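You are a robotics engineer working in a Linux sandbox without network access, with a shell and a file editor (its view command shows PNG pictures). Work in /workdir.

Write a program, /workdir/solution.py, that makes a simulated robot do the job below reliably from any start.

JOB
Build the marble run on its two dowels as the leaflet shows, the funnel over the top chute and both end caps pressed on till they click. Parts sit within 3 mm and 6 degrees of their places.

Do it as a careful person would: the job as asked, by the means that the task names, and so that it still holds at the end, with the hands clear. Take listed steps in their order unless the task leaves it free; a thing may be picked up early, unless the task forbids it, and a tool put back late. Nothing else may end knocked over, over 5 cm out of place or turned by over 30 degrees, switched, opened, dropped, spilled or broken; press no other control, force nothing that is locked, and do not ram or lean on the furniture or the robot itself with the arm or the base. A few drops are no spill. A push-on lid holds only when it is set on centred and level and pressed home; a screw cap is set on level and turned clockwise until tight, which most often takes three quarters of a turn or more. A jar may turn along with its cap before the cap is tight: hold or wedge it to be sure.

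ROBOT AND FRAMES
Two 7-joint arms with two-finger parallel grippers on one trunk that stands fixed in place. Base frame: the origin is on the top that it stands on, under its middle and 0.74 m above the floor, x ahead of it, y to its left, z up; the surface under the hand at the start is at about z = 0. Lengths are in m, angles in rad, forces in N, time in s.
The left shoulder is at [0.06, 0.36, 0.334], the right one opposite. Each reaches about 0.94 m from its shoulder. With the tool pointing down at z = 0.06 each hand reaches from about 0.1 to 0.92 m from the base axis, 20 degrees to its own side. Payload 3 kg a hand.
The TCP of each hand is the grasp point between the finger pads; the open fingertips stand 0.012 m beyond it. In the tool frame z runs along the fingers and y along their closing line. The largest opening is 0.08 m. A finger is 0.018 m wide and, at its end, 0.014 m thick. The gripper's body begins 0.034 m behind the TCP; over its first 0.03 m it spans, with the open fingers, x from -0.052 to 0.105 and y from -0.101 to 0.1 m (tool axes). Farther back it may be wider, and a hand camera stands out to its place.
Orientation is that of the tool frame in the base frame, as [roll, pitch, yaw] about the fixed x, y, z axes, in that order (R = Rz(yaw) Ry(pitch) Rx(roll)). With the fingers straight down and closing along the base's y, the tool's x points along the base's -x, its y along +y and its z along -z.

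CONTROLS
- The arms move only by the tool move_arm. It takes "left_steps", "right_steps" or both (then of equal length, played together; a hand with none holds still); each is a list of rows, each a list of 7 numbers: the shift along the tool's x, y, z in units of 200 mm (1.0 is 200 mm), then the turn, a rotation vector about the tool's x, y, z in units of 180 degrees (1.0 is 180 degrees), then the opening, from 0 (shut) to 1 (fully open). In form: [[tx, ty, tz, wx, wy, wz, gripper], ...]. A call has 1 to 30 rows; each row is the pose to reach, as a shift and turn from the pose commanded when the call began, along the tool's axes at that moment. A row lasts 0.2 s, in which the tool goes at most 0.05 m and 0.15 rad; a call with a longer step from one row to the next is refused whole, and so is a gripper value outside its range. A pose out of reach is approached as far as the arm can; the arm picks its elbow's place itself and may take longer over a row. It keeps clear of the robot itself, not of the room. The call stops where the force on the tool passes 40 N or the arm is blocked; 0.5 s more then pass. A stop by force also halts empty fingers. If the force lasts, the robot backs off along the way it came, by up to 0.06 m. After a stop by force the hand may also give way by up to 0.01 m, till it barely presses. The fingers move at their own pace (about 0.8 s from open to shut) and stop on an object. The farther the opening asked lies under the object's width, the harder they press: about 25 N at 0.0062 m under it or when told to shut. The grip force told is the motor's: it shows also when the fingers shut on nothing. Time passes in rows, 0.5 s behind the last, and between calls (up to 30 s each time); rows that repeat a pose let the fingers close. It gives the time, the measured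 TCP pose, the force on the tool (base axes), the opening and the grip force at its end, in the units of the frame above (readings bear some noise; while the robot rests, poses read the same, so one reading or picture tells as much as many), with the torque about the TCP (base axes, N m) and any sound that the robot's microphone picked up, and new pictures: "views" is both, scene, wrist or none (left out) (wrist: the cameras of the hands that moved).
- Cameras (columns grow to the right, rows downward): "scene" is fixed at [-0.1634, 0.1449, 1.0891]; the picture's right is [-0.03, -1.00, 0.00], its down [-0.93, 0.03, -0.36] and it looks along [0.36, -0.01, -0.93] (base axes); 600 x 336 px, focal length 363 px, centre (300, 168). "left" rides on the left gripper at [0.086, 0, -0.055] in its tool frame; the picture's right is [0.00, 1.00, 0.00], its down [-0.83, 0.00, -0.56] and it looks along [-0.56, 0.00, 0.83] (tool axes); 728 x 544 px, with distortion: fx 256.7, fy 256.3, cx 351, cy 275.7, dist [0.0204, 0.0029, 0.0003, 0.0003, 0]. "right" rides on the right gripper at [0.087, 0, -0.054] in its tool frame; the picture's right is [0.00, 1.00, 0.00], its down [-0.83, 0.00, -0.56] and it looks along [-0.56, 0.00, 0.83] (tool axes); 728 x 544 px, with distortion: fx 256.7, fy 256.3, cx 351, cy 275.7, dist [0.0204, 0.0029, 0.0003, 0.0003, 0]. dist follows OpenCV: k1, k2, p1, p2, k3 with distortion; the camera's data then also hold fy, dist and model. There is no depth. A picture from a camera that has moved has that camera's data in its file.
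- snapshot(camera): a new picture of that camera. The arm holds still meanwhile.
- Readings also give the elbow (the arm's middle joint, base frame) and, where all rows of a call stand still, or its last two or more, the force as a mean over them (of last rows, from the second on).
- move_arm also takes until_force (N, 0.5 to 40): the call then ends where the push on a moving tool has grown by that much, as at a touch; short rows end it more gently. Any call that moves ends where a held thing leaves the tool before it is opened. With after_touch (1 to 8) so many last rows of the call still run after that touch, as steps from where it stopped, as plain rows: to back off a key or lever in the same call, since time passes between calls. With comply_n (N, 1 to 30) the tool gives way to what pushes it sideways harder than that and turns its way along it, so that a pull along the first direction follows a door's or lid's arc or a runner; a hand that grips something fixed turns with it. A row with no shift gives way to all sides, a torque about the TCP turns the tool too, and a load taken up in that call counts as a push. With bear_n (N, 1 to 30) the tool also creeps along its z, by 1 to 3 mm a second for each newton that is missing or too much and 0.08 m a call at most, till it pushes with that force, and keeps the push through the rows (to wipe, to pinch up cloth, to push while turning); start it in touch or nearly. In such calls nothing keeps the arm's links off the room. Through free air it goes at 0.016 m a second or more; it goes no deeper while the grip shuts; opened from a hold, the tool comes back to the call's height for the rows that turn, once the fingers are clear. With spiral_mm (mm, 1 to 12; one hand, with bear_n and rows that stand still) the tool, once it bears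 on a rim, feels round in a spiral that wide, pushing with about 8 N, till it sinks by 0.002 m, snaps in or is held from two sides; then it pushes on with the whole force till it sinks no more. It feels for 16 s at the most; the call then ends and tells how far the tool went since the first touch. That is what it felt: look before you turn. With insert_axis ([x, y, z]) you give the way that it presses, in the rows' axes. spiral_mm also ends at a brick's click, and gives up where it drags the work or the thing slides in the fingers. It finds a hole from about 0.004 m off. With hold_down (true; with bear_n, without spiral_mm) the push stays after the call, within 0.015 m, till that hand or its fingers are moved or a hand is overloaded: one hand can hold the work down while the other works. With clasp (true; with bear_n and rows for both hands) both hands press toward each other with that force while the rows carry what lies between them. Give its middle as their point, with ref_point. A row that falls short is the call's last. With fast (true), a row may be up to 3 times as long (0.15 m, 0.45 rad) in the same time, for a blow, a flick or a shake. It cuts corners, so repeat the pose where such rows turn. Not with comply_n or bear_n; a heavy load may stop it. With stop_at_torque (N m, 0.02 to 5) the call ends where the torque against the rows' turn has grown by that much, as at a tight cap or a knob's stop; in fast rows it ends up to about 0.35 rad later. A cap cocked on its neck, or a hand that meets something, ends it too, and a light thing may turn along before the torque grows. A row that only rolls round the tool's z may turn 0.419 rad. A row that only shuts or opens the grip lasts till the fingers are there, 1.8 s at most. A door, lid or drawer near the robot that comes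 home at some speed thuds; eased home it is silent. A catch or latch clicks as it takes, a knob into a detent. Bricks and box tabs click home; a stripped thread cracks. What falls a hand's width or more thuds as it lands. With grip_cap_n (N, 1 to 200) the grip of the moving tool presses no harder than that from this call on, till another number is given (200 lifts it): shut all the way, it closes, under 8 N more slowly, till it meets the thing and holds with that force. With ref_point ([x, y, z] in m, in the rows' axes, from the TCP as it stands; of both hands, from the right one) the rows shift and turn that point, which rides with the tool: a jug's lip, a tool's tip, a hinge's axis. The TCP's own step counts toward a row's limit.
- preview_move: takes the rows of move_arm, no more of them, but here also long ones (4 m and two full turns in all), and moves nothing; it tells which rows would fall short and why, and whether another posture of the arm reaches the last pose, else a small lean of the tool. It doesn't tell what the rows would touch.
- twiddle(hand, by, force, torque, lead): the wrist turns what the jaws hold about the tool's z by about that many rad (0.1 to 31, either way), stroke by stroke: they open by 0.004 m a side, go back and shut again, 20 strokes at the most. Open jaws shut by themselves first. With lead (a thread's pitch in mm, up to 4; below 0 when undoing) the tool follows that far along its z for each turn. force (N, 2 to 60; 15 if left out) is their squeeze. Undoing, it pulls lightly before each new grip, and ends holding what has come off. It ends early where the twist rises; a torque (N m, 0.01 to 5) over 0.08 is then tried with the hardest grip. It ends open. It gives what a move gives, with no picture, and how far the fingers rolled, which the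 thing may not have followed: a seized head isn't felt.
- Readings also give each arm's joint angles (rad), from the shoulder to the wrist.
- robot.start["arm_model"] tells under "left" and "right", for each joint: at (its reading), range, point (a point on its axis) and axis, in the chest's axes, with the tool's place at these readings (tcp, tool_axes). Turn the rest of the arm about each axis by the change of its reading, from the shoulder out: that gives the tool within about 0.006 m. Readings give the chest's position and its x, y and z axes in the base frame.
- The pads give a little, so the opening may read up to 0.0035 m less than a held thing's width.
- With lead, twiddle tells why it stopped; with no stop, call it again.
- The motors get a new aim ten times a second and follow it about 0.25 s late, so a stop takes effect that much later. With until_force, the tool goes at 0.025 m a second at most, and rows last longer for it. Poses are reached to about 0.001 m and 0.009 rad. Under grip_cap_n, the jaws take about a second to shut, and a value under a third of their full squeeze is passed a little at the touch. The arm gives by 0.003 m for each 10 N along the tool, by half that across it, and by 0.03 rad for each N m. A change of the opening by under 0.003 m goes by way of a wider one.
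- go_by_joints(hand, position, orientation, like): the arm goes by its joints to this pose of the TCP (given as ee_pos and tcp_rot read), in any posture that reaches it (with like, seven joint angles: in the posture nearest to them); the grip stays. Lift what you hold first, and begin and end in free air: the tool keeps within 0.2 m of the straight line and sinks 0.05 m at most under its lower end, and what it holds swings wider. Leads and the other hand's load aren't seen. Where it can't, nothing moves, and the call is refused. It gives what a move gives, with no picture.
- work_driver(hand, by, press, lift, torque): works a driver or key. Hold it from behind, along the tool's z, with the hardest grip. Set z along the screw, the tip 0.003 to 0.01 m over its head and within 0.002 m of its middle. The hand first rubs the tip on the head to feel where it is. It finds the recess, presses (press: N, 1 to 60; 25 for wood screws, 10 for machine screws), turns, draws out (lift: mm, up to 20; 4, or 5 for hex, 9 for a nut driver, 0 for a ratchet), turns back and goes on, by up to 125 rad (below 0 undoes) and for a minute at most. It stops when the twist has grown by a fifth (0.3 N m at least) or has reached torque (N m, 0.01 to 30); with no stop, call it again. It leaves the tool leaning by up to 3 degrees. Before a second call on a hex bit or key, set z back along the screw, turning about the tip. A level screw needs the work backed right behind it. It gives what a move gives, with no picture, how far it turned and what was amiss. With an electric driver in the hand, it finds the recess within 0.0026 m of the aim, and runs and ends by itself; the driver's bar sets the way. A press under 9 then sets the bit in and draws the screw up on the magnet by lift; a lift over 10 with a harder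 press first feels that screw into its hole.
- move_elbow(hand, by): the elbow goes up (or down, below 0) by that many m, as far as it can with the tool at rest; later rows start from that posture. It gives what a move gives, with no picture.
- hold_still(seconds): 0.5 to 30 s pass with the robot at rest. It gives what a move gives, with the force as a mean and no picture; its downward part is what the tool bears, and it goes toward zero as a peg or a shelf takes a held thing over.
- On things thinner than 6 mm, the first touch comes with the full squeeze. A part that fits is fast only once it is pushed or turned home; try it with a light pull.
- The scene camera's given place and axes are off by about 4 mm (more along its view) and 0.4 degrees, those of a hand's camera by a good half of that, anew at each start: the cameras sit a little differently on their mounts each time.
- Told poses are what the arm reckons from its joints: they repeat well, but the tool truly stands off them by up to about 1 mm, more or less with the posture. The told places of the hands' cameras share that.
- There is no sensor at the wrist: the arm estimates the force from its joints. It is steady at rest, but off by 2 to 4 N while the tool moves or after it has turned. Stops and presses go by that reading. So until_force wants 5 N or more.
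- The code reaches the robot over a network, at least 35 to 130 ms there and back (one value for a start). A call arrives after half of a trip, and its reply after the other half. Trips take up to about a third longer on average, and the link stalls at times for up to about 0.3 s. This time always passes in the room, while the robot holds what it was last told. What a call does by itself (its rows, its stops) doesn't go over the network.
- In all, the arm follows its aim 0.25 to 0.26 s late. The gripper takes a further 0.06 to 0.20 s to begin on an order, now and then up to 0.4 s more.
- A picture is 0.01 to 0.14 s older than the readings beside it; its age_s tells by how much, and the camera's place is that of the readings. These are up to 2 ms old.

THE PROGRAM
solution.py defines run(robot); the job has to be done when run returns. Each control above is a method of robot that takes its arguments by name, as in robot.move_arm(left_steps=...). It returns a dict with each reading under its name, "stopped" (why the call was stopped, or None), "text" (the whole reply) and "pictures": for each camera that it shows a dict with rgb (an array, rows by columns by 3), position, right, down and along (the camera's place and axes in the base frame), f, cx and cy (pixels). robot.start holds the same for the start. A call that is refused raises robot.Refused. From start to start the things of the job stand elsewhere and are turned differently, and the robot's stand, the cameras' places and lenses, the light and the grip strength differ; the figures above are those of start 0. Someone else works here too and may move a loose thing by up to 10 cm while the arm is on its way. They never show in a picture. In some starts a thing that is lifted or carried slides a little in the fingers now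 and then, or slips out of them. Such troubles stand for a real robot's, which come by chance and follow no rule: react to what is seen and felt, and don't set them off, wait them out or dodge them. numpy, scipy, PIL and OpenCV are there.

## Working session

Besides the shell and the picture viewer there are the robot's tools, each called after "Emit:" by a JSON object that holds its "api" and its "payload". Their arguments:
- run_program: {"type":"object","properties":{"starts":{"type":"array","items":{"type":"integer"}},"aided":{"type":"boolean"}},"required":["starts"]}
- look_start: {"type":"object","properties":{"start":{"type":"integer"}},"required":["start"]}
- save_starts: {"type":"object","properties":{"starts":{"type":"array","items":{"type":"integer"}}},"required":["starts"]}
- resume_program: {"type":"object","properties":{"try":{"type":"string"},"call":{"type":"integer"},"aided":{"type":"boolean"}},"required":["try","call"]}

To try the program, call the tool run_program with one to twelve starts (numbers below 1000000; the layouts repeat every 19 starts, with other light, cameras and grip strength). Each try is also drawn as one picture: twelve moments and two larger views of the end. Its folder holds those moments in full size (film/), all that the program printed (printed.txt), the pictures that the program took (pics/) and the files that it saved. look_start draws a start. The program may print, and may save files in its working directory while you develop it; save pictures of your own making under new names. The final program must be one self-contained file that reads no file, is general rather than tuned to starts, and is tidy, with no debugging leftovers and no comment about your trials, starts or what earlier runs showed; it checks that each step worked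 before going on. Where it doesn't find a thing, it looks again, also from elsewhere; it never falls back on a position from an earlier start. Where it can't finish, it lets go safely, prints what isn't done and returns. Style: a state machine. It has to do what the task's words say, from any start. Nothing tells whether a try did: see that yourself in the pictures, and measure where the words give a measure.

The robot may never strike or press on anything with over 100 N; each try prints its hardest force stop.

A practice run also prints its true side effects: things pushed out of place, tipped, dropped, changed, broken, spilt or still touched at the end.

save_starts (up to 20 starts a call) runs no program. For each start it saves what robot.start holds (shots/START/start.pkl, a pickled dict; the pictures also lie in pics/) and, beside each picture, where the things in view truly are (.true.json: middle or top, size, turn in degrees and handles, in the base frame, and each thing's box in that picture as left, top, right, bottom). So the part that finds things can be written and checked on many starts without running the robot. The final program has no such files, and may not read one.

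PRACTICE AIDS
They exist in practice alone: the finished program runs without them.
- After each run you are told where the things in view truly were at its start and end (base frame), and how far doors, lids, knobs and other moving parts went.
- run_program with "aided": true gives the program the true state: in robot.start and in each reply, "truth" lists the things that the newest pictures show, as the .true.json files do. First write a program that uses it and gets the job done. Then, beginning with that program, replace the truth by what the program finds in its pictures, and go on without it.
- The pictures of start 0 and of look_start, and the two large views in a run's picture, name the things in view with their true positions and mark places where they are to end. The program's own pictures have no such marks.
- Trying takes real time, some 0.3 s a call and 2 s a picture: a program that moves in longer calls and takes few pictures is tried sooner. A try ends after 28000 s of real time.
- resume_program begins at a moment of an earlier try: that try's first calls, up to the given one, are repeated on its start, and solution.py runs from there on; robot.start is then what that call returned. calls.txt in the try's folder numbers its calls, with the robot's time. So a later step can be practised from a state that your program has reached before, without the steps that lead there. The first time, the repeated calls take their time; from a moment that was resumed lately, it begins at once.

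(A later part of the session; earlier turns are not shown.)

```bash
cd /workdir/dev; cat src/40_views.py src/50_calibrate.py
```

```text
# ------------------------------------------------------------------ pictures

# Hue (degrees) and saturation ranges once the picture is balanced on the table's grey.
COLOURS = {"red": (-15, 11, 0.3, 1), "wood": (16, 46, 0.19, 0.56), "yellow": (37, 56, 0.52, 1),
           "green": (108, 149, 0.24, 1), "teal": (153, 188, 0.26, 1), "blue": (205, 234, 0.25, 1),
           "white": (10, 90, 0.03, 0.22), "orange": (15, 37, 0.56, 1)}
FAR_OUT = 3000      # pixel position of what lies beside or behind the camera


def sample(image, pixels):
    """Image values at a 2-D array of pixel positions; 0 outside the image."""
    return cv2.remap(image, pixels.astype(np.float32), None, cv2.INTER_LINEAR).astype(np.float32)


class View:
    """One picture of a hand camera, with the place it was taken from."""
    FINGER = np.array([(x * w, y, z) for x in (-1, 1) for w, y, z in
                       ((10, 1.5, 13), (10, 16, 13), (12, 1.5, -40), (12, 30, -40))]) * MM

    def __init__(self, picture, arm):
        self.arm, self.tool, self.width = arm, arm.pose, arm.width
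        axes = np.transpose([picture["right"], picture["down"], picture["along"]])
        self.told = pose(picture["position"], turn(rotvec(axes)))
        self.focal = np.array([picture["f"], picture.get("fy", picture["f"])])
        self.centre = np.array([picture["cx"], picture["cy"]])
        self.lens = np.array(picture.get("dist", np.zeros(5)))
        self.rgb = np.ascontiguousarray(picture["rgb"], np.uint8)
        self.clear = self.outside(apply(self.tool, (self.FINGER + self.width / 2 * Y) * [1, side, 1]) for side in (1, -1))
        palm = int(self.project(apply(self.tool, np.array([13, 0, -33]) * MM))[1])
        self.clear[:4] = self.clear[palm:] = self.clear[:, :4] = self.clear[:, -4:] = 0

    def outside(self, hulls):
        """A mask of the pixels that lie outside some convex bodies."""
        mask = np.ones(self.rgb.shape[:2], np.uint8)
        for pixels in map(self.project, hulls):
            pixels = pixels[np.abs(pixels).max(1) < FAR_OUT]
            if len(pixels):
                cv2.fillConvexPoly(mask, cv2.convexHull(np.int32(pixels + 0.5)), 0)
        return mask

    def without(self, parts):
        """The view with some parts masked."""
        view = copy.copy(self)
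        view.colours, view.grain = self.colours, self.grain
        view.clear = self.clear * cv2.erode(self.outside(hull for part in parts for hull in part.hulls), None, iterations=3)
        return view

    @property
    def camera(self):
        return self.told @ self.arm.mount

    @cached_property
    def colours(self):
        """For each pixel, one bit for each of the kit's colours."""
        balanced = cv2.GaussianBlur(self.rgb / self.arm.grey, None, 0.7)
        hue, saturation, value = cv2.split(cv2.cvtColor(balanced, cv2.COLOR_RGB2HSV))
        hue[hue > 300] -= 360
        return sum(((hue > h0) & (hue < h1) & (saturation > s0) & (saturation <= s1) & (value > 0.15))
                   .astype(np.uint8) << bit for bit, (h0, h1, s0, s1) in enumerate(COLOURS.values()))

    def coloured(self, *names):
        return np.float32(self.colours & sum(1 << list(COLOURS).index(name) for name in names) > 0)

    @cached_property
    def grain(self):
        """The doubled direction of edges as vectors, finely and coarsely blurred."""
        root = cv2.GaussianBlur(np.sqrt(self.rgb + np.float32(4)), None, 0.7)
        dx, dy = cv2.Scharr(root, -1, 1, 0) / 32, cv2.Scharr(root, -1, 0, 1) / 32
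        xx, xy, yy = (np.einsum("ijk,ijk->ij", a, b) for a, b in ((dx, dx), (dx, dy), (dy, dy)))
        vectors = cv2.merge([xx - yy, 2 * xy]) / (xx + yy + 0.5 ** 2)[..., None]
        return (128 + 127 * np.dstack([cv2.GaussianBlur(vectors, None, s) for s in (1, 3)])).astype(np.uint8)

    def bend(self, x, y):
        k1, k2, p1, p2, k3 = self.lens.tolist()
        r2 = np.minimum(x * x + y * y, 9)
        gain = 1 + r2 * (k1 + r2 * (k2 + r2 * k3)) + 2 * (p1 * y + p2 * x)
        return np.stack([x * gain + p2 * r2, y * gain + p1 * r2], -1)

    def project(self, points):
        x, y, z = np.moveaxis(apply(inverse(self.camera).astype(points.dtype), points), -1, 0)
        z = np.maximum(z, 1e-3)
        pixels = self.bend(x / z, y / z) * self.focal.astype(points.dtype) + self.centre.astype(points.dtype)
        return np.clip(pixels, -FAR_OUT, FAR_OUT)

    def pixels_of(self, points):
        """The nearest rows and columns within the picture."""
        return tuple(np.clip(self.project(points)[:, ::-1] + 0.5, 0, np.array(self.clear.shape) - 1).astype(int).T)

    def rays(self, pixels):
        """Directions in the camera's frame."""
        flat = bent = (pixels - self.centre) / self.focal
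        for _ in range(8):
            flat = flat + bent - self.bend(*flat.T)
        return unit(np.c_[flat, np.ones(len(flat))])

    def sees(self, points, others=()):
        """Which points are in the picture and hidden neither by the hand nor by some parts."""
        seen = sample(self.clear, self.project(points)[None])[0] > 0 if len(points) else np.zeros(0, bool)
        for other in others:
            back = inverse(other.pose)
            seen[seen] = ~other.shape.hides(apply(back, points[seen]), apply(back, self.camera[:3, 3]))
        return seen

    def edges(self, part, others, frame):
        """The edges of a part that should show in this picture, in some frame."""
        edges, T = part.shape.edges(apply(inverse(part.pose), self.camera[:3, 3])), inverse(frame) @ part.pose
        edges = edges[self.sees(apply(part.pose, edges[:, :3]), [other for other in others if other is not part])]
        return np.hstack([apply(T, edges[:, :3]), edges[:, 3:] @ T[:3, :3].T])

    def trace(self, T, edges):
        """Pixels of edges at a pose, and the directions across them."""
        pixels = self.project(apply(T, edges[:, :3]))
        along = unit(self.project(apply(T, edges[:, :3] + 1e-4 * edges[:, 3:])) - pixels)
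        return pixels, along[:, ::-1] * [1, -1]

    def find_edges(self, pixels, across, reach):
        """How far off the nearest clear edge lies from each pixel, and how clear it is (0 to 1)."""
        offsets = np.arange(-2 * reach - 2, 2 * reach + 2.1, 0.5)
        lines = pixels[:, None] + offsets[:, None] * across[:, None]
        along = across[:, None, ::-1] * [1, -1]
        strips = np.sqrt([sample(self.rgb, lines + s * along) + 4 for s in (-1, 0, 1)])
        slope = norm(ndimage.gaussian_filter1d(2 * strips.mean(0), 1.2, axis=1, order=1))
        askew = norm(ndimage.gaussian_filter1d((strips[2] - strips[0]) / 2, 1.2, axis=1))
        rise = norm(ndimage.gaussian_filter1d(strips.mean(0) ** 4.4, 1.2, axis=1, order=1))     # in units of light
        before, at, after = rise[:, :-2], rise[:, 1:-1], rise[:, 2:]
        clarity = (slope ** 2 / (slope ** 2 + 9 * askew ** 2 + 0.3 ** 2))[:, 1:-1] * (at > before) * (at >= after)
        fine = np.clip(0.25 * (after - before) / np.maximum(2 * at - before - after, 1e-6), -0.25, 0.25)
        merit = clarity * slope[:, 1:-1] ** 0.3 * np.exp(-0.5 * (offsets[1:-1] / reach) ** 2)
        best = np.arange(len(pixels)), merit.argmax(1)
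        return (offsets[1:-1] + fine)[best], clarity[best]


def leeway(shift, swing):
    """How far a pose may be off along (mm) and about (degrees) its own axes."""
    return np.r_[np.broadcast_to(shift, 3) * MM, np.broadcast_to(swing, 3) * DEG] + 1e-6


def edge_equations(view, T, edges, reach):
    """For each edge: its motion in the picture per twist of the part, its offset and its clarity."""
    pixels, across = view.trace(T, edges)
    points = edges[:, :3]
    rate = np.transpose([np.sum((view.project(apply(T, points + 1e-4 * axis)) - pixels) * across, 1) / 1e-4
                         for axis in (X, Y, Z)])
    return np.c_[rate, np.cross(points, rate), np.transpose(view.find_edges(pixels, across, reach))]


def robust_step(rates, offsets, clarity, reach, spread, gone):
    """The step that best meets edge equations, given the prior spread and the way gone so far."""
    step = np.zeros(len(spread))
    for scale in np.geomspace(reach, max(0.3 * reach, 0.6), 5):
        weighted = rates.T * clarity / (1 + ((offsets - rates @ step) / scale) ** 2) ** 2
        step = np.linalg.solve(weighted @ rates + np.diag(spread ** -2), weighted @ offsets - gone / spread ** 2)
    return step


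def fit(part, views, spread, others=(), riders=(), reaches=(4, 2.5, 1.5, 1.5)):
    """The part, moved so that its edges, and those of the parts that ride on it, lie on edges in the pictures."""
    gone, score = np.zeros(6), 0.0
    riding = [(view, view.edges(rider, [part, *riders, *others], part.pose @ part.hinge))
              for view in views for rider in riders]
    for count, reach in enumerate(reaches):
        T = nudged(part.pose @ part.hinge, gone)
        if count % 2 == 0:
            seen = [(view, view.edges(part.nudged(gone), [*riders, *others], T)) for view in views]
        rows = [edge_equations(view, T, edges, reach) for view, edges in seen + riding if len(edges) > 8]
        if not rows:
            return Part(part.shape, part.pose)
        rows = np.vstack(rows)
        rates, offsets, clarity = rows[:, :6], rows[:, 6], rows[:, 7]
        step = robust_step(rates, offsets, clarity, reach, spread, gone)
        gone += step
        score = np.mean(clarity * np.exp(-0.5 * (offsets - rates @ step) ** 2))
    return part.nudged(gone, score)


def best_views(part, views, count=4):
    """The views that show most of a part, from nearest."""
    body = apply(part.pose, part.shape.body[:40])
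    merit = [view.sees(body).mean() ** 2 / norm(view.camera[:3, 3] - part.middle) for view in views]
    return [views[i] for i in np.argsort(merit)[::-1][:count] if merit[i] > 0]


def search(part, views, spread, others=(), tries=150):
    """The part, moved to where colours and edge directions suit it best, by ever finer random trials."""
    random, clues = np.random.default_rng(1), []
    frame, body = part.pose @ part.hinge, apply(inverse(part.hinge), part.shape.body[:50])
    for view in views:
        edges = random.permutation(view.edges(part, others, frame))[:160]
        if len(edges) > 8:
            angle = 2 * heading(view.trace(frame, edges)[1])
            clues.append((view, np.vstack([body, edges[:, :3]]).astype(np.float32),
                          np.tile(np.c_[np.cos(angle), np.sin(angle)], 2), view.coloured(part.shape.colour)))
    elite = np.zeros((1, 6))
    for scale in (1, 0.5, 0.25, 0.12, 0.06):
        twists = np.vstack([elite, random.choice(elite, tries) + random.normal(0, scale * spread, (tries, 6))])
        R, t = np.float32(frame[:3, :3] @ turn(twists[:, 3:])), np.float32(apply(frame, twists[:, :3]))
        merit = -0.002 * np.sum((twists / spread) ** 2, 1)
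        for view, points, directions, coloured in clues:
            pixels = view.project(points @ R.transpose(0, 2, 1) + t[:, None])
            clear = sample(view.clear, pixels)
            agreement = np.einsum("hnk,nk->hn", sample(view.grain, pixels[:, 50:]) / 128 - 1, directions)
            merit += np.mean(agreement * clear[:, 50:], 1) / len(clues)
            if part.shape.colour != "wood":
                merit += np.mean((sample(coloured, pixels[:, :50]) - 0.7) * clear[:, :50], 1) / len(clues)
        elite = twists[np.argsort(-merit)[:8]]
    return part.nudged(elite[0], merit.max())


# ------------------------------------------------------------------ camera mounts

# Edges of a fingertip in mm from its gripping face: the black pad's outline and the white rim's outer side.
FINGERTIP = [[(9, 1, 9.6), (9, 9.45, 9.6), (9, 9.45, -4.5)], [(7.5, 8.8, -5.35), (-9, 8.8, -5.35), (-9, 1, -5.35)],
             [(9, 14.33, -4.5), (9, 14.33, 8)]]


def table_grey(views):
    """The colour in which a camera shows the table, which is about as neutral as the hand."""
    table = np.mgrid[0.1:0.52:0.005, -0.3:0.7:0.005, :1].T[0]
    some = np.vstack([sample(view.rgb, pixels)[sample(view.clear, pixels) > 0] + 1
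                      for view in views for pixels in [view.project(table)]])
    grey = np.median([view.rgb[-30:, ::6] for view in views], (0, 1, 2)) + 1
    for tolerance in (0.2, 0.12, 0.08):
        alike = np.ptp(np.log(some / grey), axis=1) < tolerance
        grey = np.median(some[alike], 0) if alike.sum() > 100 else grey
    return np.float32(grey)


def match_features(views):
    """Rows of two view numbers and the two rays along which they see the same spot."""
    finder, matcher, found = cv2.SIFT_create(1500, contrastThreshold=0.015), cv2.BFMatcher(), []
    for view in views:
        spots, looks = finder.detectAndCompute(cv2.cvtColor(view.rgb, cv2.COLOR_RGB2GRAY),
                                               cv2.erode(view.clear, None, iterations=8))
        found.append((view.rays(cv2.KeyPoint_convert(spots) - 0.25), looks))
    return np.array([(i, j, *found[i][0][best.queryIdx], *found[j][0][best.trainIdx])
                     for i, j in itertools.combinations(range(len(views)), 2)
                     for best, second in matcher.knnMatch(found[i][1], found[j][1], k=2)
                     if best.distance < 0.75 * second.distance])


def ray_misses(views, matches):
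    """By how many pixels the matched rays miss each other."""
    first, second = np.array([view.camera for view in views])[matches[:, :2].astype(int).T]
    base_line = second[:, :3, 3] - first[:, :3, 3]
    a = np.einsum("nij,nj->ni", first[:, :3, :3], matches[:, 2:5])
    b = np.einsum("nij,nj->ni", second[:, :3, :3], matches[:, 5:8])
    across_a, across_b = np.cross(base_line, a), np.cross(base_line, b)
    return views[0].focal[0] * np.sum(across_a * b, 1) / np.hypot(norm(across_a), norm(across_b))


def calibrate(arm, views):
    """Set the camera's mount so that rays to one spot meet and the fingertips show where they are."""
    arm.grey = table_grey(views)
    matches = match_features(views)
    matches = matches[np.abs(ray_misses(views, matches)) < 12]
    still = copy.copy(views[0])
    still.rgb = np.mean([view.rgb for view in views], 0).astype(np.uint8)
    lines = [((np.array(line) * MM + still.width / 2 * Y) * [1, side, 1])[::side] for side in (1, -1) for line in FINGERTIP]
    edges = np.vstack([segment(a, b, 0.6 * MM)[2:-2] for line in lines for a, b in zip(line, line[1:])])

    def contrast(twist):
        arm.mount = nudged(np.eye(4), twist)
        pixels, across = still.trace(still.tool, edges)
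        return np.diff(sample(still.rgb, np.array([pixels - 2 * across, pixels + 2 * across])), axis=0).sum()

    def misses(twist):
        arm.mount = nudged(np.eye(4), twist)
        moved = np.sum((still.project(apply(still.tool, edges[:, :3])) - pixels) * across, 1)
        return np.r_[0.5 * ray_misses(views, matches), clarity * (moved - offsets), twist / leeway((1.5, 1.5, 2.5), 0.15)]

    twist = max(np.random.default_rng(3).normal(0, leeway((2.5, 2.5, 3.5), 0), (2000, 6)), key=contrast)
    for reach in (2.5, 1.5, 1.5):
        arm.mount = nudged(np.eye(4), twist)
        pixels, across = still.trace(still.tool, edges)
        offsets, clarity = still.find_edges(pixels, across, reach)
        twist = least_squares(misses, twist, loss="cauchy", f_scale=reach / 3, x_scale=1e-3).x
    arm.mount = nudged(np.eye(4), twist)
```

```bash
cd /workdir/dev; cat src/60_find.py src/70_room.py
```

```text
# ------------------------------------------------------------------ finding the parts

class Sheet:
    """A grid on a stack of parallel planes, onto which pictures are laid."""
    CELL = 2 * MM

    def __init__(self, frame, size):
        self.frame, blocks = frame, (np.array(size) / self.CELL / 8).astype(int)
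        self.size = tuple(8 * blocks)
        self.knots = np.dstack(np.meshgrid(*[(8 * np.arange(n) + 3.5) * self.CELL for n in blocks], [0]))

    def lay(self, views, images, depth):
        """Each view's image on one plane, with weights that tell where it shows it well."""
        knots = apply(self.frame, self.knots + depth * Z).astype(np.float32)
        for view, image in zip(views, images):
            facing = unit(view.camera[:3, 3] - knots) @ self.frame[:3, 2]
            pixels = cv2.resize(view.project(knots), self.size)
            weight = cv2.resize(np.clip(4 * (facing - 0.45), 0, 1).astype(np.float32), self.size)
            yield sample(image, pixels), weight * cv2.remap(view.clear, pixels, None, cv2.INTER_NEAREST)

    def vote(self, layers):
        """The weighted mean of laid images, marked down where few views show the place."""
        total, count = 0, 0.3
        for image, weight in layers:
            total, count = total + image * weight, count + weight
        return total / np.maximum(count, 3)

    def points(self, rows, columns, depths):
        return apply(self.frame, np.c_[columns * self.CELL, rows * self.CELL, depths + 0 * rows])

    def peaks(self, score, depths, least, count, apart=11):
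        rows, columns = np.nonzero((score >= cv2.dilate(score, np.ones((apart, apart)))) & (score > least))
        best = np.argsort(-score[rows, columns])[:count]
        return self.points(rows, columns, np.broadcast_to(depths, score.shape)[rows, columns])[best]


TABLE = Sheet(pose([0, -0.5, 0]), (0.75, 1.35))
SEEN, FAIR, SOUND = 0.2, 0.3, 0.45      # scores of fitted parts


def ring_kernel(inner, outer):
    ticks = np.arange(-int(outer / Sheet.CELL), int(outer / Sheet.CELL) + 1) * Sheet.CELL
    radius = np.hypot(*np.meshgrid(ticks, ticks))
    return ((radius >= inner) & (radius <= outer)).astype(np.uint8)


def ring_mean(image, inner, outer):
    kernel = ring_kernel(inner, outer)
    return cv2.filter2D(image, -1, kernel / kernel.sum())


def best_depths(depths, rate):
    """For each cell of a sheet, the best rating over its planes and the depth that has it."""
    best = where = np.float32(-1)
    for depth in depths:
        rating = rate(depth)
        best, where = np.maximum(best, rating), np.where(rating > best, np.float32(depth), where)
    return best, where


def pairs_apart(points, distance):
    return [(a, b) for a, b in itertools.permutations(points, 2) if abs(norm(b - a) - distance) < 6 * MM]


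def guess_base(views):
    """Dowels are the only upright lines that look like wood or spacers from all sides."""
    wood = [view.coloured("wood", "yellow", "green") for view in views]
    score = np.mean([TABLE.vote(TABLE.lay(views, wood, z * MM)) for z in range(50, 190, 22)], 0)
    feet = TABLE.peaks(ring_mean(score, 0, 3 * MM) - 0.7 * ring_mean(score, 10 * MM, 20 * MM), 0.0, 0.15, 6)
    return [Part(BASE, pose(a, turn(heading(b - a) * Z))) for a, b in pairs_apart(feet, SPAN)]


def find_holes(views, heights, count, colour=None):
    """Dark holes with a light rim, of one colour or of any."""
    images = [cv2.merge([grey, grey * cv2.dilate(view.coloured(colour), None) if colour else grey])
              for view in views for grey in [view.rgb.mean(2, dtype=np.float32)]]

    def holes(image):
        rim = cv2.erode(image[..., 1], ring_kernel(7 * MM, 9 * MM))
        return np.clip(1 - (image[..., 0] + 1) / (rim + 1), 0, 0.5)

    def votes(z):
        return cv2.blur(TABLE.vote((holes(image), weight) for image, weight in TABLE.lay(views, images, z)), (3, 3))

    return TABLE.peaks(*best_depths(np.array(heights) * MM, votes), 0.06, count)


def patches(colour, view):
    """Where a view shows a colour. A red rim counts as filled, and white has to stand out."""
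    mask, grey = view.coloured(colour), view.rgb.mean(2, dtype=np.float32)
    if colour == "white":
        return mask * (grey > 1.2 * cv2.morphologyEx(grey, cv2.MORPH_OPEN, None, iterations=14))
    return cv2.morphologyEx(mask, cv2.MORPH_CLOSE, None, iterations=8) if colour == "red" else mask


def spots_of_colour(colour, views, heights, count, radius=9):
    """Places where all views show a colour, and less of it round about."""
    images = [patches(colour, view) for view in views]

    def contrast(z):
        votes = TABLE.vote(TABLE.lay(views, images, z))
        return ring_mean(votes, 0, radius * MM) - ring_mean(votes, (radius + 12) * MM, (radius + 24) * MM)

    return TABLE.peaks(*best_depths(np.array(heights) * MM, contrast), 0.2, count, 15)


def aligned(shape, own, found, rolls):
    """Parts with two of their own points (mm) laid along two points found, rolled by some angles about that line."""
    def frame(a, b):
        return pose((a + b) / 2, turn(heading(b - a) * Z) @ turn(-np.arcsin(unit(b - a)[2]) * Y))

    return [Part(shape, frame(*found) @ pose(rotation=turn(roll * DEG * X)) @ inverse(frame(*np.array(own) * MM)))
            for roll in rolls]


def chutes_by_holes(views, heights, rolls):
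    """A chute shows as two holes a known distance apart; in bright light their wood may have no colour."""
    holes = list(find_holes(views, heights, 12, "wood"))
    holes += [hole for hole in find_holes(views, heights, 30) if all(norm(hole - other) > 8 * MM for other in holes)]
    return [part for pair in pairs_apart(holes, np.hypot(SPAN, 24 * MM))
            for part in aligned(CHUTE, [(0, 0, 7), (220, 0, -17)], np.array(pair) - 7 * MM * Z, rolls)]


def chutes_by_walls(views):
    """One on its side shows an orange wall."""
    spots = spots_of_colour("orange", views, range(26, 100, 6), 20, 7)
    pairs = [(a, b) for a, b in itertools.permutations(spots, 2) if 0.1 < norm(b - a) < 0.2]
    pairs.sort(key=lambda pair: -np.sum(cdist(spots, np.linspace(*pair)).min(1) < 8 * MM) - norm(pair[1] - pair[0]))
    return [part for pair in pairs[:6]
            for part in aligned(CHUTE, [(13, 0, 10), (207, 0, -16)], np.array(pair) - 14 * MM * Z, (90, -90))]


def resting(shape, spot, rotation):
    """A part with its middle over a spot and its lowest point on the table."""
    T = pose(spot - rotation @ shape.middle, rotation)
    return Part(shape, shifted(T, -lowest(T, shape.creases[:, :3]) * Z))


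def settled(part):
    """A part, tipped into the nearest of its rests on the table."""
    R = part.pose[:3, :3]
    spin = turn(heading(R[2]) * Z * part.shape.round)
    up = max((R @ spin @ unit(up) for up, _ in part.shape.rests), key=lambda up: up[2])
    return resting(part.shape, part.middle, raising(up) @ R)


def loose_leeway(part, height=2):
    """How far a part that rests on something may be off the pose known for it."""
    upness = np.abs(part.pose[2, :3])
    shift = 3 + (height - 3) * upness ** 2
    if not part.shape.round:
        return leeway(shift, (0, 0, 1) if part.shape is BASE else (2, 1.5, 2) if part.shape is CHUTE else 5)
    return leeway(shift, (0.5, 0.5, 0) if upness[2] > 0.99 else (3 + 3 * upness) * [1, 1, 0])


def searched(part, views, spread):
    return search(part, best_views(part, views), spread)


def foremost(parts, count):
    return sorted(parts, key=lambda part: -part.score)[:count]


def guess_upright(shape, views):
    """Where a part may stand as it is laid out."""
    if shape is CHUTE:
        return chutes_by_holes(views, range(10, 80, 4), (0, 180))
    if shape is FUNNEL:
        return [searched(resting(shape, spot - 15 * MM * R[:, 0], R), views, leeway(5, (5, 7, 18)))
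                for spot in spots_of_colour(shape.colour, views, [24], 2, 20)
                for R in turn(np.arange(8)[:, None] * 45 * DEG * Z) @ turn(10 * DEG * Y)]
    spots = find_holes(views, (48, 52), 12) if shape is MEDIUM else spots_of_colour(shape.colour, views, [12], 12)
    return [resting(shape, spot, np.eye(3)) for spot in spots]


def guess_fallen(shape, views):
    """Where a part may lie, any way up and on top of anything."""
    heights, guesses = range(8, 240 if shape in (CAP, FUNNEL) else 160, 7), []
    if shape is CHUTE:
        parts = chutes_by_holes(views, range(6, 150, 4), (0, 35, -35, 180, 145, -145))
        return foremost((searched(part, views, leeway(2, (15, 1, 1))) for part in parts), 30) \
            + [searched(part, views, leeway((15, 4, 3), (10, 2, 3))) for part in chutes_by_walls(views)]
    if shape is FUNNEL:
        for spot in spots_of_colour(shape.colour, views, heights, 2, 20):
            hinge = pose(np.array([38, 0, 25]) * MM)
            parts = [Part(shape, pose(spot, R) @ inverse(hinge), hinge=hinge) for R in Rotation.create_group("I").as_matrix()]
            for count, swing in ((25, 24), (8, 18), (3, 9)):
                parts = foremost((searched(part, views, leeway(swing / 3, swing)) for part in parts), count)
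            guesses += parts
        return guesses
    attitudes = [(turn(yaw * DEG * Z) @ turn(tilt * DEG * Y), (18 * np.sin(tilt * DEG), 12 * (tilt % 90 > 0), 0))
                 for tilt in (0, 30, 62, 90) + (118, 150, 180) * (shape not in SPACERS)
                 for yaw in range(0, 360, 45 if 45 < tilt < 135 else 90 if tilt % 180 else 360)]
    for spot in spots_of_colour(shape.colour, views, heights, 8):
        shift = (4, 4, max(4, 0.25 * shape.high[2] / MM))
        guesses += foremost((searched(Part(shape, pose(spot - R @ shape.middle, R)), views, leeway(shift, swing))
                             for R, swing in attitudes), 10)
    return guesses


def colour_match(part, views, others):
    """How well a part shows its colour in a typical view. The underside of a cap must not: it is cork."""
    body, shares, wrong = part.shape.body[:80], [], [np.zeros(5)]
    points = apply(part.pose, body)
    for view in views:
        eye = apply(inverse(part.pose), view.camera[:3, 3])
        cork = norm(body + (eye - body) * body[:, 2:] / (body[:, 2:] - eye[2])) < 12 * MM * (part.shape is CAP and eye[2] < 0)
        seen, coloured = view.sees(points, others), sample(view.coloured(part.shape.colour), view.project(points)[None])[0]
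        shares += [np.average(np.abs(coloured - cork), weights=seen * (1 - 0.85 * cork))] if seen.sum() > 10 else []
        wrong.append(coloured[seen & cork])
    return min(1, np.median(shares or [0]) / (0.4 if part.shape is MEDIUM else 0.75)) \
        * min(1, 1.7 * (1 - np.concatenate(wrong).mean()))


def colour_spill(part, view):
    """How much of a band round a part has its colour too."""
    outside = cv2.erode(view.outside(part.hulls), None, iterations=2)
    return cv2.mean(view.coloured(part.shape.colour), outside - cv2.erode(outside, None, iterations=5))[0]


def rated(part, views, spread, others=()):
    """The fitted part, with a score that counts its colour too. A cup's plain bottom is easier to match than its inside."""
    part = fit(part, views, spread, others)
    if part.shape.colour != "wood":
        part.score *= colour_match(part, views, others) * (0.88 + 0.12 * part.pose[2, 2] if part.shape is CUP else 1)
    return part


def refound(part, views, spread, others):
    """The part as it shows near the pose known for it."""
    return best_of(rated(guess, views, spread, others) for guess in (part, search(part, views, spread, others)))


def pinched(shape, tool, view):
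    """A held part as a picture shows it, where the tool's pose on it is known quite well."""
    part = Part(shape, view.tool @ inverse(tool), hinge=pose(tool[:3, 3], turn((heading(tool[:3, 1]) - 90 * DEG) * Z)))
    spread = leeway(0.3, (0.2, 0.1, 0) if shape.round else (0.3, 0.7, 0.7 if shape is CHUTE else 5))
    return best_of(fit(start, [view], spread) for start in (part, search(part, [view], spread)))


def followed(before, old_view, view):
    """A part that was seen in the fingers, as a later picture shows it: it has slid if it doesn't look the same."""
    shape, firm = before.shape, pinched(before.shape, inverse(before.pose) @ old_view.tool, view)
    skin = shape.skin[old_view.sees(before.skin, [before])]

    def pattern(part, view):
        return unit(sample(view.grain, view.project(apply(part.pose, skin))[None])[0, :, :2].ravel() - 128)

    def merit(part, old=pattern(before, old_view)):
        return part.score + pattern(part, view) @ old

    note("   slid?", before.score, firm.score, merit(firm) - firm.score)  # dev
    if merit(firm) > before.score + 0.68:
        return firm
    slide = leeway((4, 0.5, 4), (0.7, 6, 0 if shape.round else 0.7 if shape is CHUTE else 5))
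    spread = slide * [1, 1, 1, 1, 0.5, 1]
    starts = [search(firm, [view], slide * [scale, 1, scale, 1, scale, 1], tries=300) for scale in (0.7, 1.5, 3)]
    best = max([firm] + [fit(start, [view], spread) for start in [firm, *starts]], key=merit)
    for twist in np.random.default_rng(2).normal(0, 0.6 * slide * [1, 0, 1, 0, 1, shape is FUNNEL], (20, 6)):
        best = max(best, fit(best.nudged(twist), [view], spread, reaches=(7, 4, 2.5, 1.5)), key=merit)
    return best if merit(best) > merit(firm) + 0.1 else firm


def best_of(parts):
    return max(parts, key=lambda part: part.score)


def overlap(a, b):
    gaps = cKDTree(apply(a.pose, a.shape.body)).query(apply(b.pose, b.shape.body))[0]
    return np.mean(gaps < 5 * MM) > 0.15


def alike(a, b):
    return a.shape is b.shape and norm(a.middle - b.middle) < 8 * MM and a.pose[:3, 2] @ b.pose[:3, 2] > 0.8


def find(shape, count, views, known, trust):
    """Up to `count` parts of one shape that aren't among those known, with scores weighted by `trust`."""
    views, candidates = [view.without([part for part in known if part.shape is shape]) for view in views], []
    for propose in (guess_upright, guess_fallen):
        for guess in propose(shape, views):
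            some = best_views(guess, views, 6)
            part = rated(guess, some, loose_leeway(guess))
            if part.score > SEEN:
                spill = np.median([colour_spill(part, view) for view in some]) * (shape not in (CHUTE, MEDIUM))
                candidates.append(replace(part, score=part.score * trust(part) * min(1, len(some) / 3) * (1 - spill ** 1.5)))
        found = []
        for part in foremost(candidates, None):
            if part.score > SEEN and not any(overlap(part, other) for other in [*known, *found]):
                found.append(part)
        if len(found) >= count and found[count - 1].score > SOUND:
            break
        candidates = [replace(part, score=part.score * (1.1 if part.score > SOUND else 1)) for part in found]
    return found[:count]


# ------------------------------------------------------------------ what is in the way

SLOPE = Sheet(pose([0.4, -0.5, 0], turn(-60 * DEG * Y)), (0.31, 1.35))      # leaflets lean like this
LEAFLET_HEIGHT = 0.267
MAST_PLATE = Part(Shape("mast plate", None, [Solid(rectangle(-90, 73, 88, 108), (-26, 26))]), np.eye(4))


def agreement(sheet, views, greys, depth):
    """How well the pictures' patterns match on one plane: near 1 where a surface lies in it."""
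    total = squares = count = 0
    for image, weight in sheet.lay(views, greys, depth):
        image -= cv2.blur(image, (5, 5))
        image *= weight / np.sqrt(cv2.blur(image * image, (7, 7)) + 0.15 ** 2)
        total, squares, count = total + image, squares + image * image, count + weight
    return cv2.blur((total * total - squares) / np.maximum(count * (count - 1), 9), (5, 5))


def matching_depths(sheet, views, depths):
    greys = [cv2.GaussianBlur(np.sqrt(view.rgb.mean(2, dtype=np.float32)), None, 0.7) for view in views]
    return best_depths(depths, lambda depth: agreement(sheet, views, greys, depth))


def map_clutter(views):
    """Points on the low things on the table."""
    score, heights = matching_depths(TABLE, views, np.arange(0, 90, 3) * MM)
    rows, columns = np.nonzero(score > 0.35)
    points, outdone = TABLE.points(rows, columns, heights[rows, columns]), 0
    for view in views:      # a match is a ghost if its pixels match better elsewhere
        pixels, best = view.pixels_of(points), np.zeros(view.clear.shape, np.float32)
        np.maximum.at(best, pixels, score[rows, columns])
        outdone += view.clear[pixels] * ((0.8 * cv2.dilate(best, None)[pixels] > score[rows, columns]) - 0.5)
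    points = points[(outdone < 0) & (points[:, 2] > 7 * MM)]
    return points[cKDTree(points).query_ball_point(points, 7 * MM, return_length=True) > 6]


def map_boards(views):
    """Points on plain wood, which has too little pattern to match."""
    wood = TABLE.vote(TABLE.lay(views, [view.coloured("wood") for view in views], 6 * MM)) > 0.75
    return TABLE.points(*np.nonzero(ndimage.binary_opening(wood, iterations=3)), 4.5 * MM)


def map_leaflets(views):
    """Points on each leaflet: a large patch of pattern on a leaning plane."""
    score, depths = matching_depths(SLOPE, views, np.arange(0, -170, -3) * MM)
    matched, leaflets = score > 0.35, []
    matched[:, :8] = False
    while matched.sum() > 800:
        values, counts = np.unique(depths[matched], return_counts=True)
        flush = matched & (np.abs(depths - values[counts.argmax()]) < 13 * MM)
        patches, count = ndimage.label(ndimage.binary_dilation(flush, iterations=3))
        for rows, columns in (np.nonzero(flush & (patches == patch + 1)) for patch in range(count)):
            if len(rows) > 500 and columns.std() > 12:
                plane = np.polyfit(rows, depths[rows, columns], 1)
                rows, columns = np.mgrid[rows.min() + 3:rows.max() - 2, :200].reshape(2, -1)
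                points = SLOPE.points(rows, columns, np.polyval(plane, rows))
                leaflets.append(points[points[:, 2] < LEAFLET_HEIGHT])
        matched &= ~flush
    return leaflets


def apart_from(points, parts):
    """The points that belong to none of some parts."""
    return points[cKDTree(np.vstack([part.skin for part in parts])).query(points)[0] > 9 * MM]


def ball(radius, count=500):
    """Points spread evenly over a sphere."""
    z, angle = np.linspace(-1, 1, count), 2.4 * np.arange(count)
    return radius * np.c_[np.sqrt(1 - z * z) * np.cos(angle), np.sqrt(1 - z * z) * np.sin(angle), z]


LINK_SKIN = ball(LINK_RADIUS - 4 * MM, 260)[:150]       # the lower half


@cache
def robot_points(arms, parked):
    """Points on what a hand must keep clear of: the mast, both arms' feet and the parked arm, if any."""
    points = [MAST_PLATE.skin, box_skin((-250, -20, 900), (15, 20, 900), 2), circle(0, 0.06, 0.052, MM)[:, :3]]
    points += [arm.chain.shoulder * [1, 1, 0] + circle(0, z, radius, MM)[:, :3]
               for arm in arms for z, radius in ((0.15, 0.082), (0.4, 0.065))]
    if parked:
        links = parked.chain.links(parked.chain.solve(parked.way_to_park()[-1][None])[0])[0]
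        points += [middle + ball(LINK_RADIUS) for middle in links]
    return np.vstack(points)


class Relief:
    """Everything in the way as a height map, so that a pose that is clear can be reached from above."""
    CELL, CORNER, SHAPE = 2 * MM, np.array([-0.1, -0.6]), (450, 800)
    MARGINS = np.array([0, 2, 4, 6, 10, 14, 20, 28]) * MM

    def __init__(self, points, base):
        self.middle = base.middle
        heights = np.zeros(self.SHAPE, np.float32)
        np.maximum.at(heights, self.cells(points), points[:, 2])
        back, left = self.cells(base.middle + [0.315, 0.8, 0])      # the window sill and the side wall
        heights[back:] = heights[:, left:] = 2
        self.grown = np.dstack([cv2.dilate(heights, ring_kernel(0, m + MM)) for m in self.MARGINS])

    def open_spots(self, footprint, count=3):
        """Places between the robot and the base that leave most room round a footprint."""
        spots = self.middle * [1, 1, 0] + np.mgrid[-0.24:-0.115:0.01, -0.25:0.25:0.01, :1].reshape(3, -1).T
        low, high = (cv2.distanceTransform(np.uint8(self.grown[..., 0] < z), cv2.DIST_L2, 5)
                     [self.cells(spots[:, None] + footprint)].min(1) * self.CELL for z in (3 * MM, 35 * MM))
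        merit, best = np.minimum(low, 0.04) + 0.2 * np.minimum(high, 0.13) - 0.02 * norm(spots - self.middle), []
        merit[(low < 8 * MM) | (spots[:, 0] < 0.12)] = -np.inf
        while len(best) < count and merit.max() > -np.inf:
            best.append(spots[merit.argmax()])
            merit[norm(spots - best[-1]) < 0.05] = -np.inf
        return best

    def cells(self, points):
        cells = np.clip(np.rint((points[..., :2] - self.CORNER) / self.CELL), 0, np.array(self.SHAPE) - 1)
        return tuple(np.moveaxis(cells.astype(int), -1, 0))

    def covers(self, part):
        """The share of a part that lies under something."""
        body = apply(part.pose, part.shape.body)
        return np.mean(self.grown[self.cells(body)][:, 0] > body[:, 2] + 14 * MM)

    def clearance(self, points, sideways=False):
        """The widest margin that points keep from everything, or only to their sides; below 0 if they touch."""
        clear = (points[:, 2:] > self.grown[self.cells(points)] + (-1.5 * MM if sideways else self.MARGINS)).all(0)
        return self.MARGINS[clear].max(initial=-2 * MM)
```

```bash
cd /workdir/dev; cat src/80_plan.py; cat notes.py rec.py tr.sh seg.sh
```

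```text
# ------------------------------------------------------------------ planning a step

@dataclass
class Step:
    """One part of the leaflet and its place on the base, in mm from the foot of the tall dowel."""
    shape: Shape
    x: float
    seat: float             # the part's height when it is home
    entries: tuple          # its heights where a hole meets a dowel's tip, or it meets the recess
    yaw: float = 0

    def at(self, height):
        return pose(np.array([self.x, 0, height]) * MM, turn(self.yaw * DEG * Z))

    @property
    def tips(self):
        """Where the part first meets the base."""
        return np.array([(0, 0, 246), (220, 0, 192)] if self.shape is CHUTE else [(self.x, 0, self.entries[0])]) * MM

    @property
    def release(self):
        """The palm can't pass a dowel's tip, so a spacer slides the rest of the way."""
        return self.entries[0] - 22 if self.shape in SPACERS else self.seat


LEAFLET = [Step(CUP, 192, 14, (18,)),
           Step(MEDIUM, 0, 18, (246,)), Step(SHORT, 220, 18, (192,)), Step(CHUTE, 0, 66, (246, 216)),
           Step(SHORT, 0, 80, (246,)), Step(LONG, 220, 56, (192,)), Step(CHUTE, 220, 128, (270, 192), 180),
           Step(LONG, 0, 118, (246,)), Step(SHORT, 220, 142, (192,)), Step(CHUTE, 0, 190, (246, 216)),
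           Step(FUNNEL, 0, 204, (246,)),
           Step(CAP, 0, 236, (246,)), Step(CAP, 220, 182, (192,))]


def built(base, done):
    return [Part(step.shape, base.pose @ step.at(step.seat)) for step in LEAFLET[:done]]


@dataclass(eq=False)
class Grasp:
    """A way to hold a part."""
    shape: Shape
    pose: np.ndarray        # the tool's, in the part's frame
    width: float
    cost: float

    @property
    def opening(self):
        return self.width + (5.5 if self.shape is CHUTE else 8) * MM

    @cached_property
    def fits(self):
        """Whether the open hand keeps off the part, and the part hangs no lower than it may in travel."""
        gaps = self.shape.tree.query
        return apply(inverse(self.pose), self.shape.creases[:, :3])[:, 2].max() < 0.075 \
            and gaps(apply(self.pose, HAND), distance_upper_bound=6 * MM)[0].min() == np.inf \
            and gaps(apply(self.pose, fingers(self.opening)), distance_upper_bound=2.5 * MM)[0].min() == np.inf


@dataclass
class Plan:
    cost: float
    arm: Arm = None
    part: Part = None
    grasp: Grasp = None
    source: np.ndarray = None       # the part's pose, of those that look alike the one to grasp it by
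    pick: np.ndarray = None         # the tool's pose for taking it
    goal: np.ndarray = None         # the part's pose where it is let go
    goals: object = None            # what else would do

    def __bool__(self):
        return bool(self.cost < np.inf)


def spins(step):
    return np.array([pose(rotation=turn(angle * DEG * Z)) for angle in np.arange(0, 360, step)])


def chute_grasps():
    """Across both walls or by one; best with the camera raised over one end, so that it sees that hole."""
    for out in (45, 62, 80, 92, 103, 115, 130, 150, 175):
        for (x, yaw), pitch in itertools.product(((out, 180), (220 - out, 0)), (-45, -37, -30, -25, -20, -10, 0, 12, 20, 30)):
            z = 17 + abs(pitch) / 8 - 0.141 * x
            cost = abs(out - 105) / 25 + abs(pitch + 20) / 25 + 2 * (pitch < 10 and out > 92 - 0.6 * pitch)
            yield (x, 0, z), tool_down(yaw * DEG, pitch * DEG), 28, cost
            for y in (-12.2, 12.2):
                yield (x, y, z + 4), tool_down(yaw * DEG, pitch * DEG), 3.6, cost + 8
            for roll, width in ((90, 20), (180, 28), (270, 20)):        # for one that has fallen over
                R = turn(roll * DEG * unit(X - 0.141 * Z))
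                yield (x, 0, 12 - 0.141 * x) + (20 - width / 2) * R[:, 2], R @ tool_down(yaw * DEG, pitch * DEG), width, cost


def funnel_grasps():
    """By its tube; best with the bowl in front of the camera."""
    for z, yaw, pitch in itertools.product((21, 2), range(-180, 180, 15), (-35, -25, -10, *range(0, 320, 15))):
        tilt = abs(wrap((pitch + 10) * DEG))
        yield (0, 0, z), tool_down(yaw * DEG, pitch * DEG), 20, 1.4 * tilt + abs(yaw) / 90 + 3 * (z < 21)


def round_grasps(shape):
    """Near the upper end. The cup is held so that the fingers keep off the base and the dowel beside the recess."""
    for lean in (0, 7, 14, 21, 29, 37, 45, 52, 60, 75, 90) + (105, 120, 135, 150, 165) * (shape not in SPACERS):
        if shape is CUP:
            places = [(-2, 0, np.interp(lean, (0, 30, 60, 90, 135), (18, 20.5, 20, 12, 1)))]
        elif shape is CAP:
            places = [(0, 0, np.interp(lean, (60, 90, 135), (13, 10, 0)))]
        else:
            places = [(0, 0, 15), (0, 0, 22)] if shape is SHORT else [(0, 0, shape.high[2] / MM - 14)]
        for (rank, place), pitch in itertools.product(enumerate(places), {lean, -lean}):
            cost = 2 * rank + lean / (60 if shape is CUP else 30)
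            yield place, tool_down(0, pitch * DEG), round(2 * shape.high[0] / MM), cost


@cache
def grasps(shape):
    """The ways to hold a part, in groups of one width."""
    groups = {}
    for place, rotation, width, cost in (chute_grasps() if shape is CHUTE else
                                         funnel_grasps() if shape is FUNNEL else round_grasps(shape)):
        groups.setdefault(width, []).append(Grasp(shape, pose(np.array(place) * MM, rotation), width * MM, cost))
    return list(groups.values())


def squeeze_cost(clearance, least):
    return np.inf if clearance < least - 1e-6 else 8 * np.exp((least - clearance) / (4 * MM))


def pose_costs(arm, poses, opening, relief, finger_margin):
    """What speaks against going down to each of some tool poses: tight places and awkward postures."""
    costs, tips, chain, q = np.zeros(len(poses)), fingers(opening), arm.chain, None
    for i, T in enumerate(poses):
        costs[i] = 0.5 * squeeze_cost(relief.clearance(apply(T, tips), sideways=True), finger_margin)
        if costs[i] < np.inf:
            costs[i] += squeeze_cost(relief.clearance(apply(T, HAND)), 2 * MM)
    for T in arm.refused:
        costs[(norm((poses - T)[:, :2, 3]) < 15 * MM) & (np.abs(poses - T).max((1, 2)) < 0.45)] += 25
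    left = np.flatnonzero(costs < np.inf)
    for share in (1, 0.6, 0.3, 0):
        if not len(left):
            break
        tools = np.array([shifted(T, share * max(TRAVEL_Z - T[2, 3], 0) * Z) for T in poses[left]])
        q, reached = chain.solve(tools, q)
        room, swivel = np.minimum(q - chain.low, chain.high - q), np.abs(q[:, 2])
        reached &= (room[:, 6] > 0.08) | (swivel < 0.6)     # a wrist at its stop throws the elbow about
        costs[left] += np.where(reached, 1.5 * np.exp(-room.min(1) / 0.1) + swivel + 0.05 * q[:, 4] ** 2
                                + 0.5 * np.maximum(1.2 - q[:, 3], 0), np.inf)
        left, q = left[reached], q[reached]
        for i, T, links in zip(left, tools[reached], chain.links(q) if len(q) else ()):
            from_itself = min(cdist(links[-6:], links[:8]).min() - 0.05, cdist(apply(T, HAND[::30]), links[:8]).min())
            costs[i] += 8 * np.exp((0.09 - from_itself) / 0.012)
            if share in (0, 1):
                costs[i] += squeeze_cost(relief.clearance((links[-8:, None] + LINK_SKIN).reshape(-1, 3)), 6 * MM)
    return np.where(costs < 60, costs, np.inf)


def goals_on_base(base, step):
    """For a grasp: the poses in which a step's part may be let go on the base, their costs, and the fingers' margin."""
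    ends = base.pose @ step.at(step.release) @ spins(7.5 if step.shape is CUP else 15 if step.shape.round else 360)
    return lambda grasp: (ends[(ends @ grasp.pose)[:, 2, 2] < 0.05 - 0.5 * (not step.shape.round)], 0,
                          2 * MM * (step.shape is CUP))


def goals_on_table(shape, relief, prospect):
    """The same for setting a part down in the open, where `prospect` tells the cost of going on from there."""
    places = []
    for spot in relief.open_spots((shape.body[:60] - shape.middle) @ turn(90 * DEG * Z)):
        for up, basin in shape.rests:
            for yaw in range(90, 450, 180 if shape is CHUTE else 360 if shape.round and up[2] else 90):
                part = resting(shape, spot, turn(yaw * DEG * Z) @ raising(up))
                cost = prospect(part) if basin else np.inf
                places += [(part.pose @ spin, basin * DEG * share, cost) for share in (0, 0.5, 1)
                           for spin in spins(20 if shape.round else 360) if cost < np.inf]
    if not places:
        return lambda grasp: (np.zeros((0, 4, 4)), 0, 0)
    rests, tilts, costs = map(np.array, zip(*places))

    def goals(grasp):       # the hand leans less than it should and lets the part tip into its rest
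        ends, swing = rests.copy(), unit(np.cross((rests @ grasp.pose)[:, :3, 2], -Z))
        ends[:, :3, :3] = turn(tilts[:, None] * swing) @ rests[:, :3, :3]
        ends[:, :3, 3] += (rests - ends)[:, :3, :3] @ shape.middle
        ends[:, 2, 3] -= lowest(ends, shape.creases[:, :3])
        drops = np.max([0 * tilts, 5 * MM - lowest(ends @ grasp.pose, HAND),
                        MM - lowest(ends @ grasp.pose, fingers(grasp.opening))], 0)
        ends[:, 2, 3] += drops
        fine = drops < (60 if shape is CHUTE else 15 if shape is FUNNEL else 5) * MM
        return ends[fine], (costs + 6 * tilts + 200 * drops)[fine], 0
    return goals


def rate_goals(arm, holds, relief, goals):
    """For each of some grasps of one width: the goals that suit it, their costs and the wrist's twist at them."""
    ends, costs, finger_margins = zip(*map(goals, holds))
    tools = np.concatenate([some @ grasp.pose for some, grasp in zip(ends, holds)])
    cuts = np.cumsum([len(some) for some in ends])
    extras = np.split(pose_costs(arm, tools, holds[0].opening, relief, finger_margins[0]), cuts)
    return list(zip(ends, map(np.add, costs, extras), np.split(arm.chain.twist(tools), cuts)))


def ways_to_take(part, group):
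    """Grasps from above, each raised as far as the fingertips need to stay off what the part rests on."""
    shape = part.shape
    floor = max(lowest(part.pose, shape.creases[:, :3]), 0) + 1.5 * MM
    looks_same = [part] + [part.flipped] * (shape in SPACERS)
    alike = np.array([same.pose @ spin for same in looks_same for spin in spins(10 if shape.round else 360)])
    for grasp in group:
        for source, T in zip(alike, alike @ grasp.pose):
            if T[2, 2] < -0.6 and abs(T[2, 1]) < 0.4:
                lift = max(floor - lowest(T, fingers(grasp.opening)), 0)
                if lift < 8 * MM and grasp.fits:
                    yield grasp, source, shifted(T, lift * Z), grasp.cost + 4 * abs(T[2, 1]) + 200 * lift


def best_plan(arm, part, relief, goals):
    """The cheapest way for one arm to bring a part to one of its goals; its cost is infinite if there is none."""
    best = Plan(np.inf, arm, part)
    for group in grasps(part.shape):
        options = list(ways_to_take(part, [grasp for grasp in group if grasp.cost < best.cost]))
        if not options:
            continue
        holds, sources, picks, costs = map(np.array, zip(*options))
        costs += pose_costs(arm, picks, group[0].opening, relief, 0) + 100 * relief.covers(part)
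        while costs.min() < best.cost:      # a few grasps at a time, the most promising first
            batch = list(dict.fromkeys(holds[np.argsort(costs)][:np.sum(costs < best.cost)]))[:3 if part.shape.round else 30]
            for grasp, (ends, end_costs, twists) in zip(batch, rate_goals(arm, batch, relief, goals)):
                own = np.flatnonzero(holds == grasp)
                totals = costs[own, None] + end_costs + 0.3 * np.abs(arm.chain.twist(picks[own])[:, None] - twists)
                if totals.min(initial=np.inf) < best.cost:
                    i, j = np.unravel_index(totals.argmin(), totals.shape)
                    best = Plan(totals[i, j], arm, part, grasp, sources[own[i]], picks[own[i]], ends[j], goals)
                costs[own] = np.inf
    return best


def cheapest(plans):
    return min(plans, key=lambda plan: plan.cost, default=Plan(np.inf))


# ---- development notes
_KIND = {'catch cup': CUP, 'short spacer': SHORT, 'medium spacer': MEDIUM, 'long spacer': LONG, 'marble chute': CHUTE, 'marble funnel': FUNNEL, 'red end cap': CAP, 'marble run base': BASE}
REC = None
def tool_text(T):
    yaw = heading(T[:3, 1]) + np.pi / 2
    return f"{np.round(T[:3, 3] / MM).astype(int)} yaw {yaw / DEG % 360:.0f} pitch {-rotvec(tool_down(yaw).T @ T[:3, :3])[1] / DEG:.0f}"
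def _say(a):
    if isinstance(a, Part):
        e = Rotation.from_matrix(a.pose[:3, :3]).as_euler('xyz') / DEG
        s = f"{a.shape.name} {np.round(a.middle / MM, 1)} {np.round(e, 1)} sc {a.score:.2f}"
        T = [t for t in (REC and REC.truth or []) if _KIND.get(t['name']) is a.shape]
        if T:
            t = min(T, key=lambda t: norm(t['centre'] - a.middle)); s += f" <err {np.round((a.middle - t['centre']) / MM, 1)} y{t['yaw']:.0f} t{t['tilt']}>"
        return s
    if isinstance(a, Plan):
        return f"{a.arm.side} {a.part.shape.name} cost {a.cost:.1f} w{a.grasp.width / MM:.0f} pick {tool_text(a.pick)} grasp {tool_text(inverse(a.source) @ a.pick)} to {tool_text(a.goal @ inverse(a.source) @ a.pick)}"
    return f"{a:.2f}" if isinstance(a, float) else str(a)
def note(*a): print(f"[{REC.n if REC else ''}]", *map(_say, a), flush=True)


# ---- development recorder
import pickle as _pk, time as _time
class _Rec:
    def __init__(s, r):
        s._r = r; s.start = r.start; s.Refused = r.Refused; s._f = open('log.pkl', 'wb'); s.n = 0
        s._put('start', {}, r.start); s.truth = r.start.get('truth')
    def _put(s, name, kw, rep):
        d = dict(rep); d['pictures'] = {k: {a: b for a, b in v.items() if a != 'rgb'} for k, v in rep.get('pictures', {}).items()}
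        _pk.dump((name, kw, d), s._f); s._f.flush()
    def __getattr__(s, name):
        def call(**kw):
            s.n += 1
            try: rep = getattr(s._r, name)(**kw)
            except s._r.Refused as e:
                s._put(name, kw, {'refused': str(e)}); print(f'  [{s.n}] REFUSED', name, e); raise
            s._put(name, kw, rep); s.truth = rep.get('truth') or s.truth
            extra = [l for l in rep['text'].split('\n') if not l.startswith(('left_', 'right_', 'chest', 'time_s', 'left joints', 'right joints', 'stops so far', 'taken'))]
            if extra: print(f'  [{s.n}]', name, ' | '.join(extra)[:260])
            return rep
        return call
_run = run
def run(robot):
    global REC
    np.set_printoptions(precision=1, suppress=True, linewidth=200)
    REC = _Rec(robot); t = _time.time()
    try: _run(REC)
    except Exception:
        import traceback, sys; traceback.print_exc(limit=-3, file=sys.stdout)
    finally:
        print('real', round(_time.time() - t), 'cpu', round(_time.process_time())); print(' ' * 2500)
#!/bin/bash
# tr.sh run-prefix [lines before] : troubles and outcome
for d in /workdir/runs/$1*; do echo "== $(basename $d)"; grep -v -E '^ *$|slid\?|\] found|every row|\] seated' $d/printed.txt | grep -E -B${2:-0} --no-group-separator "^Trouble|^Not done|^The marble|Error|^real" | cut -c1-${W:-170}; done
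#!/bin/bash
# seg.sh rundir from to
grep -v -E '^ *$|slid\?|\] found|every row|\] seated|\] level' /workdir/runs/$1/printed.txt | awk -v a=$2 -v b=$3 '{if (match($0,/^ *\[[0-9]+\]/)) {s=substr($0,RSTART,RLENGTH); gsub(/[^0-9]/,"",s); n=s+0} if(n>=a&&n<=b) print}' | sed 's/the force on the tool changed by as much as was asked.*/TOUCH/; s/; the commanded pose is now the measured one//' | cut -c1-${W:-200}
```

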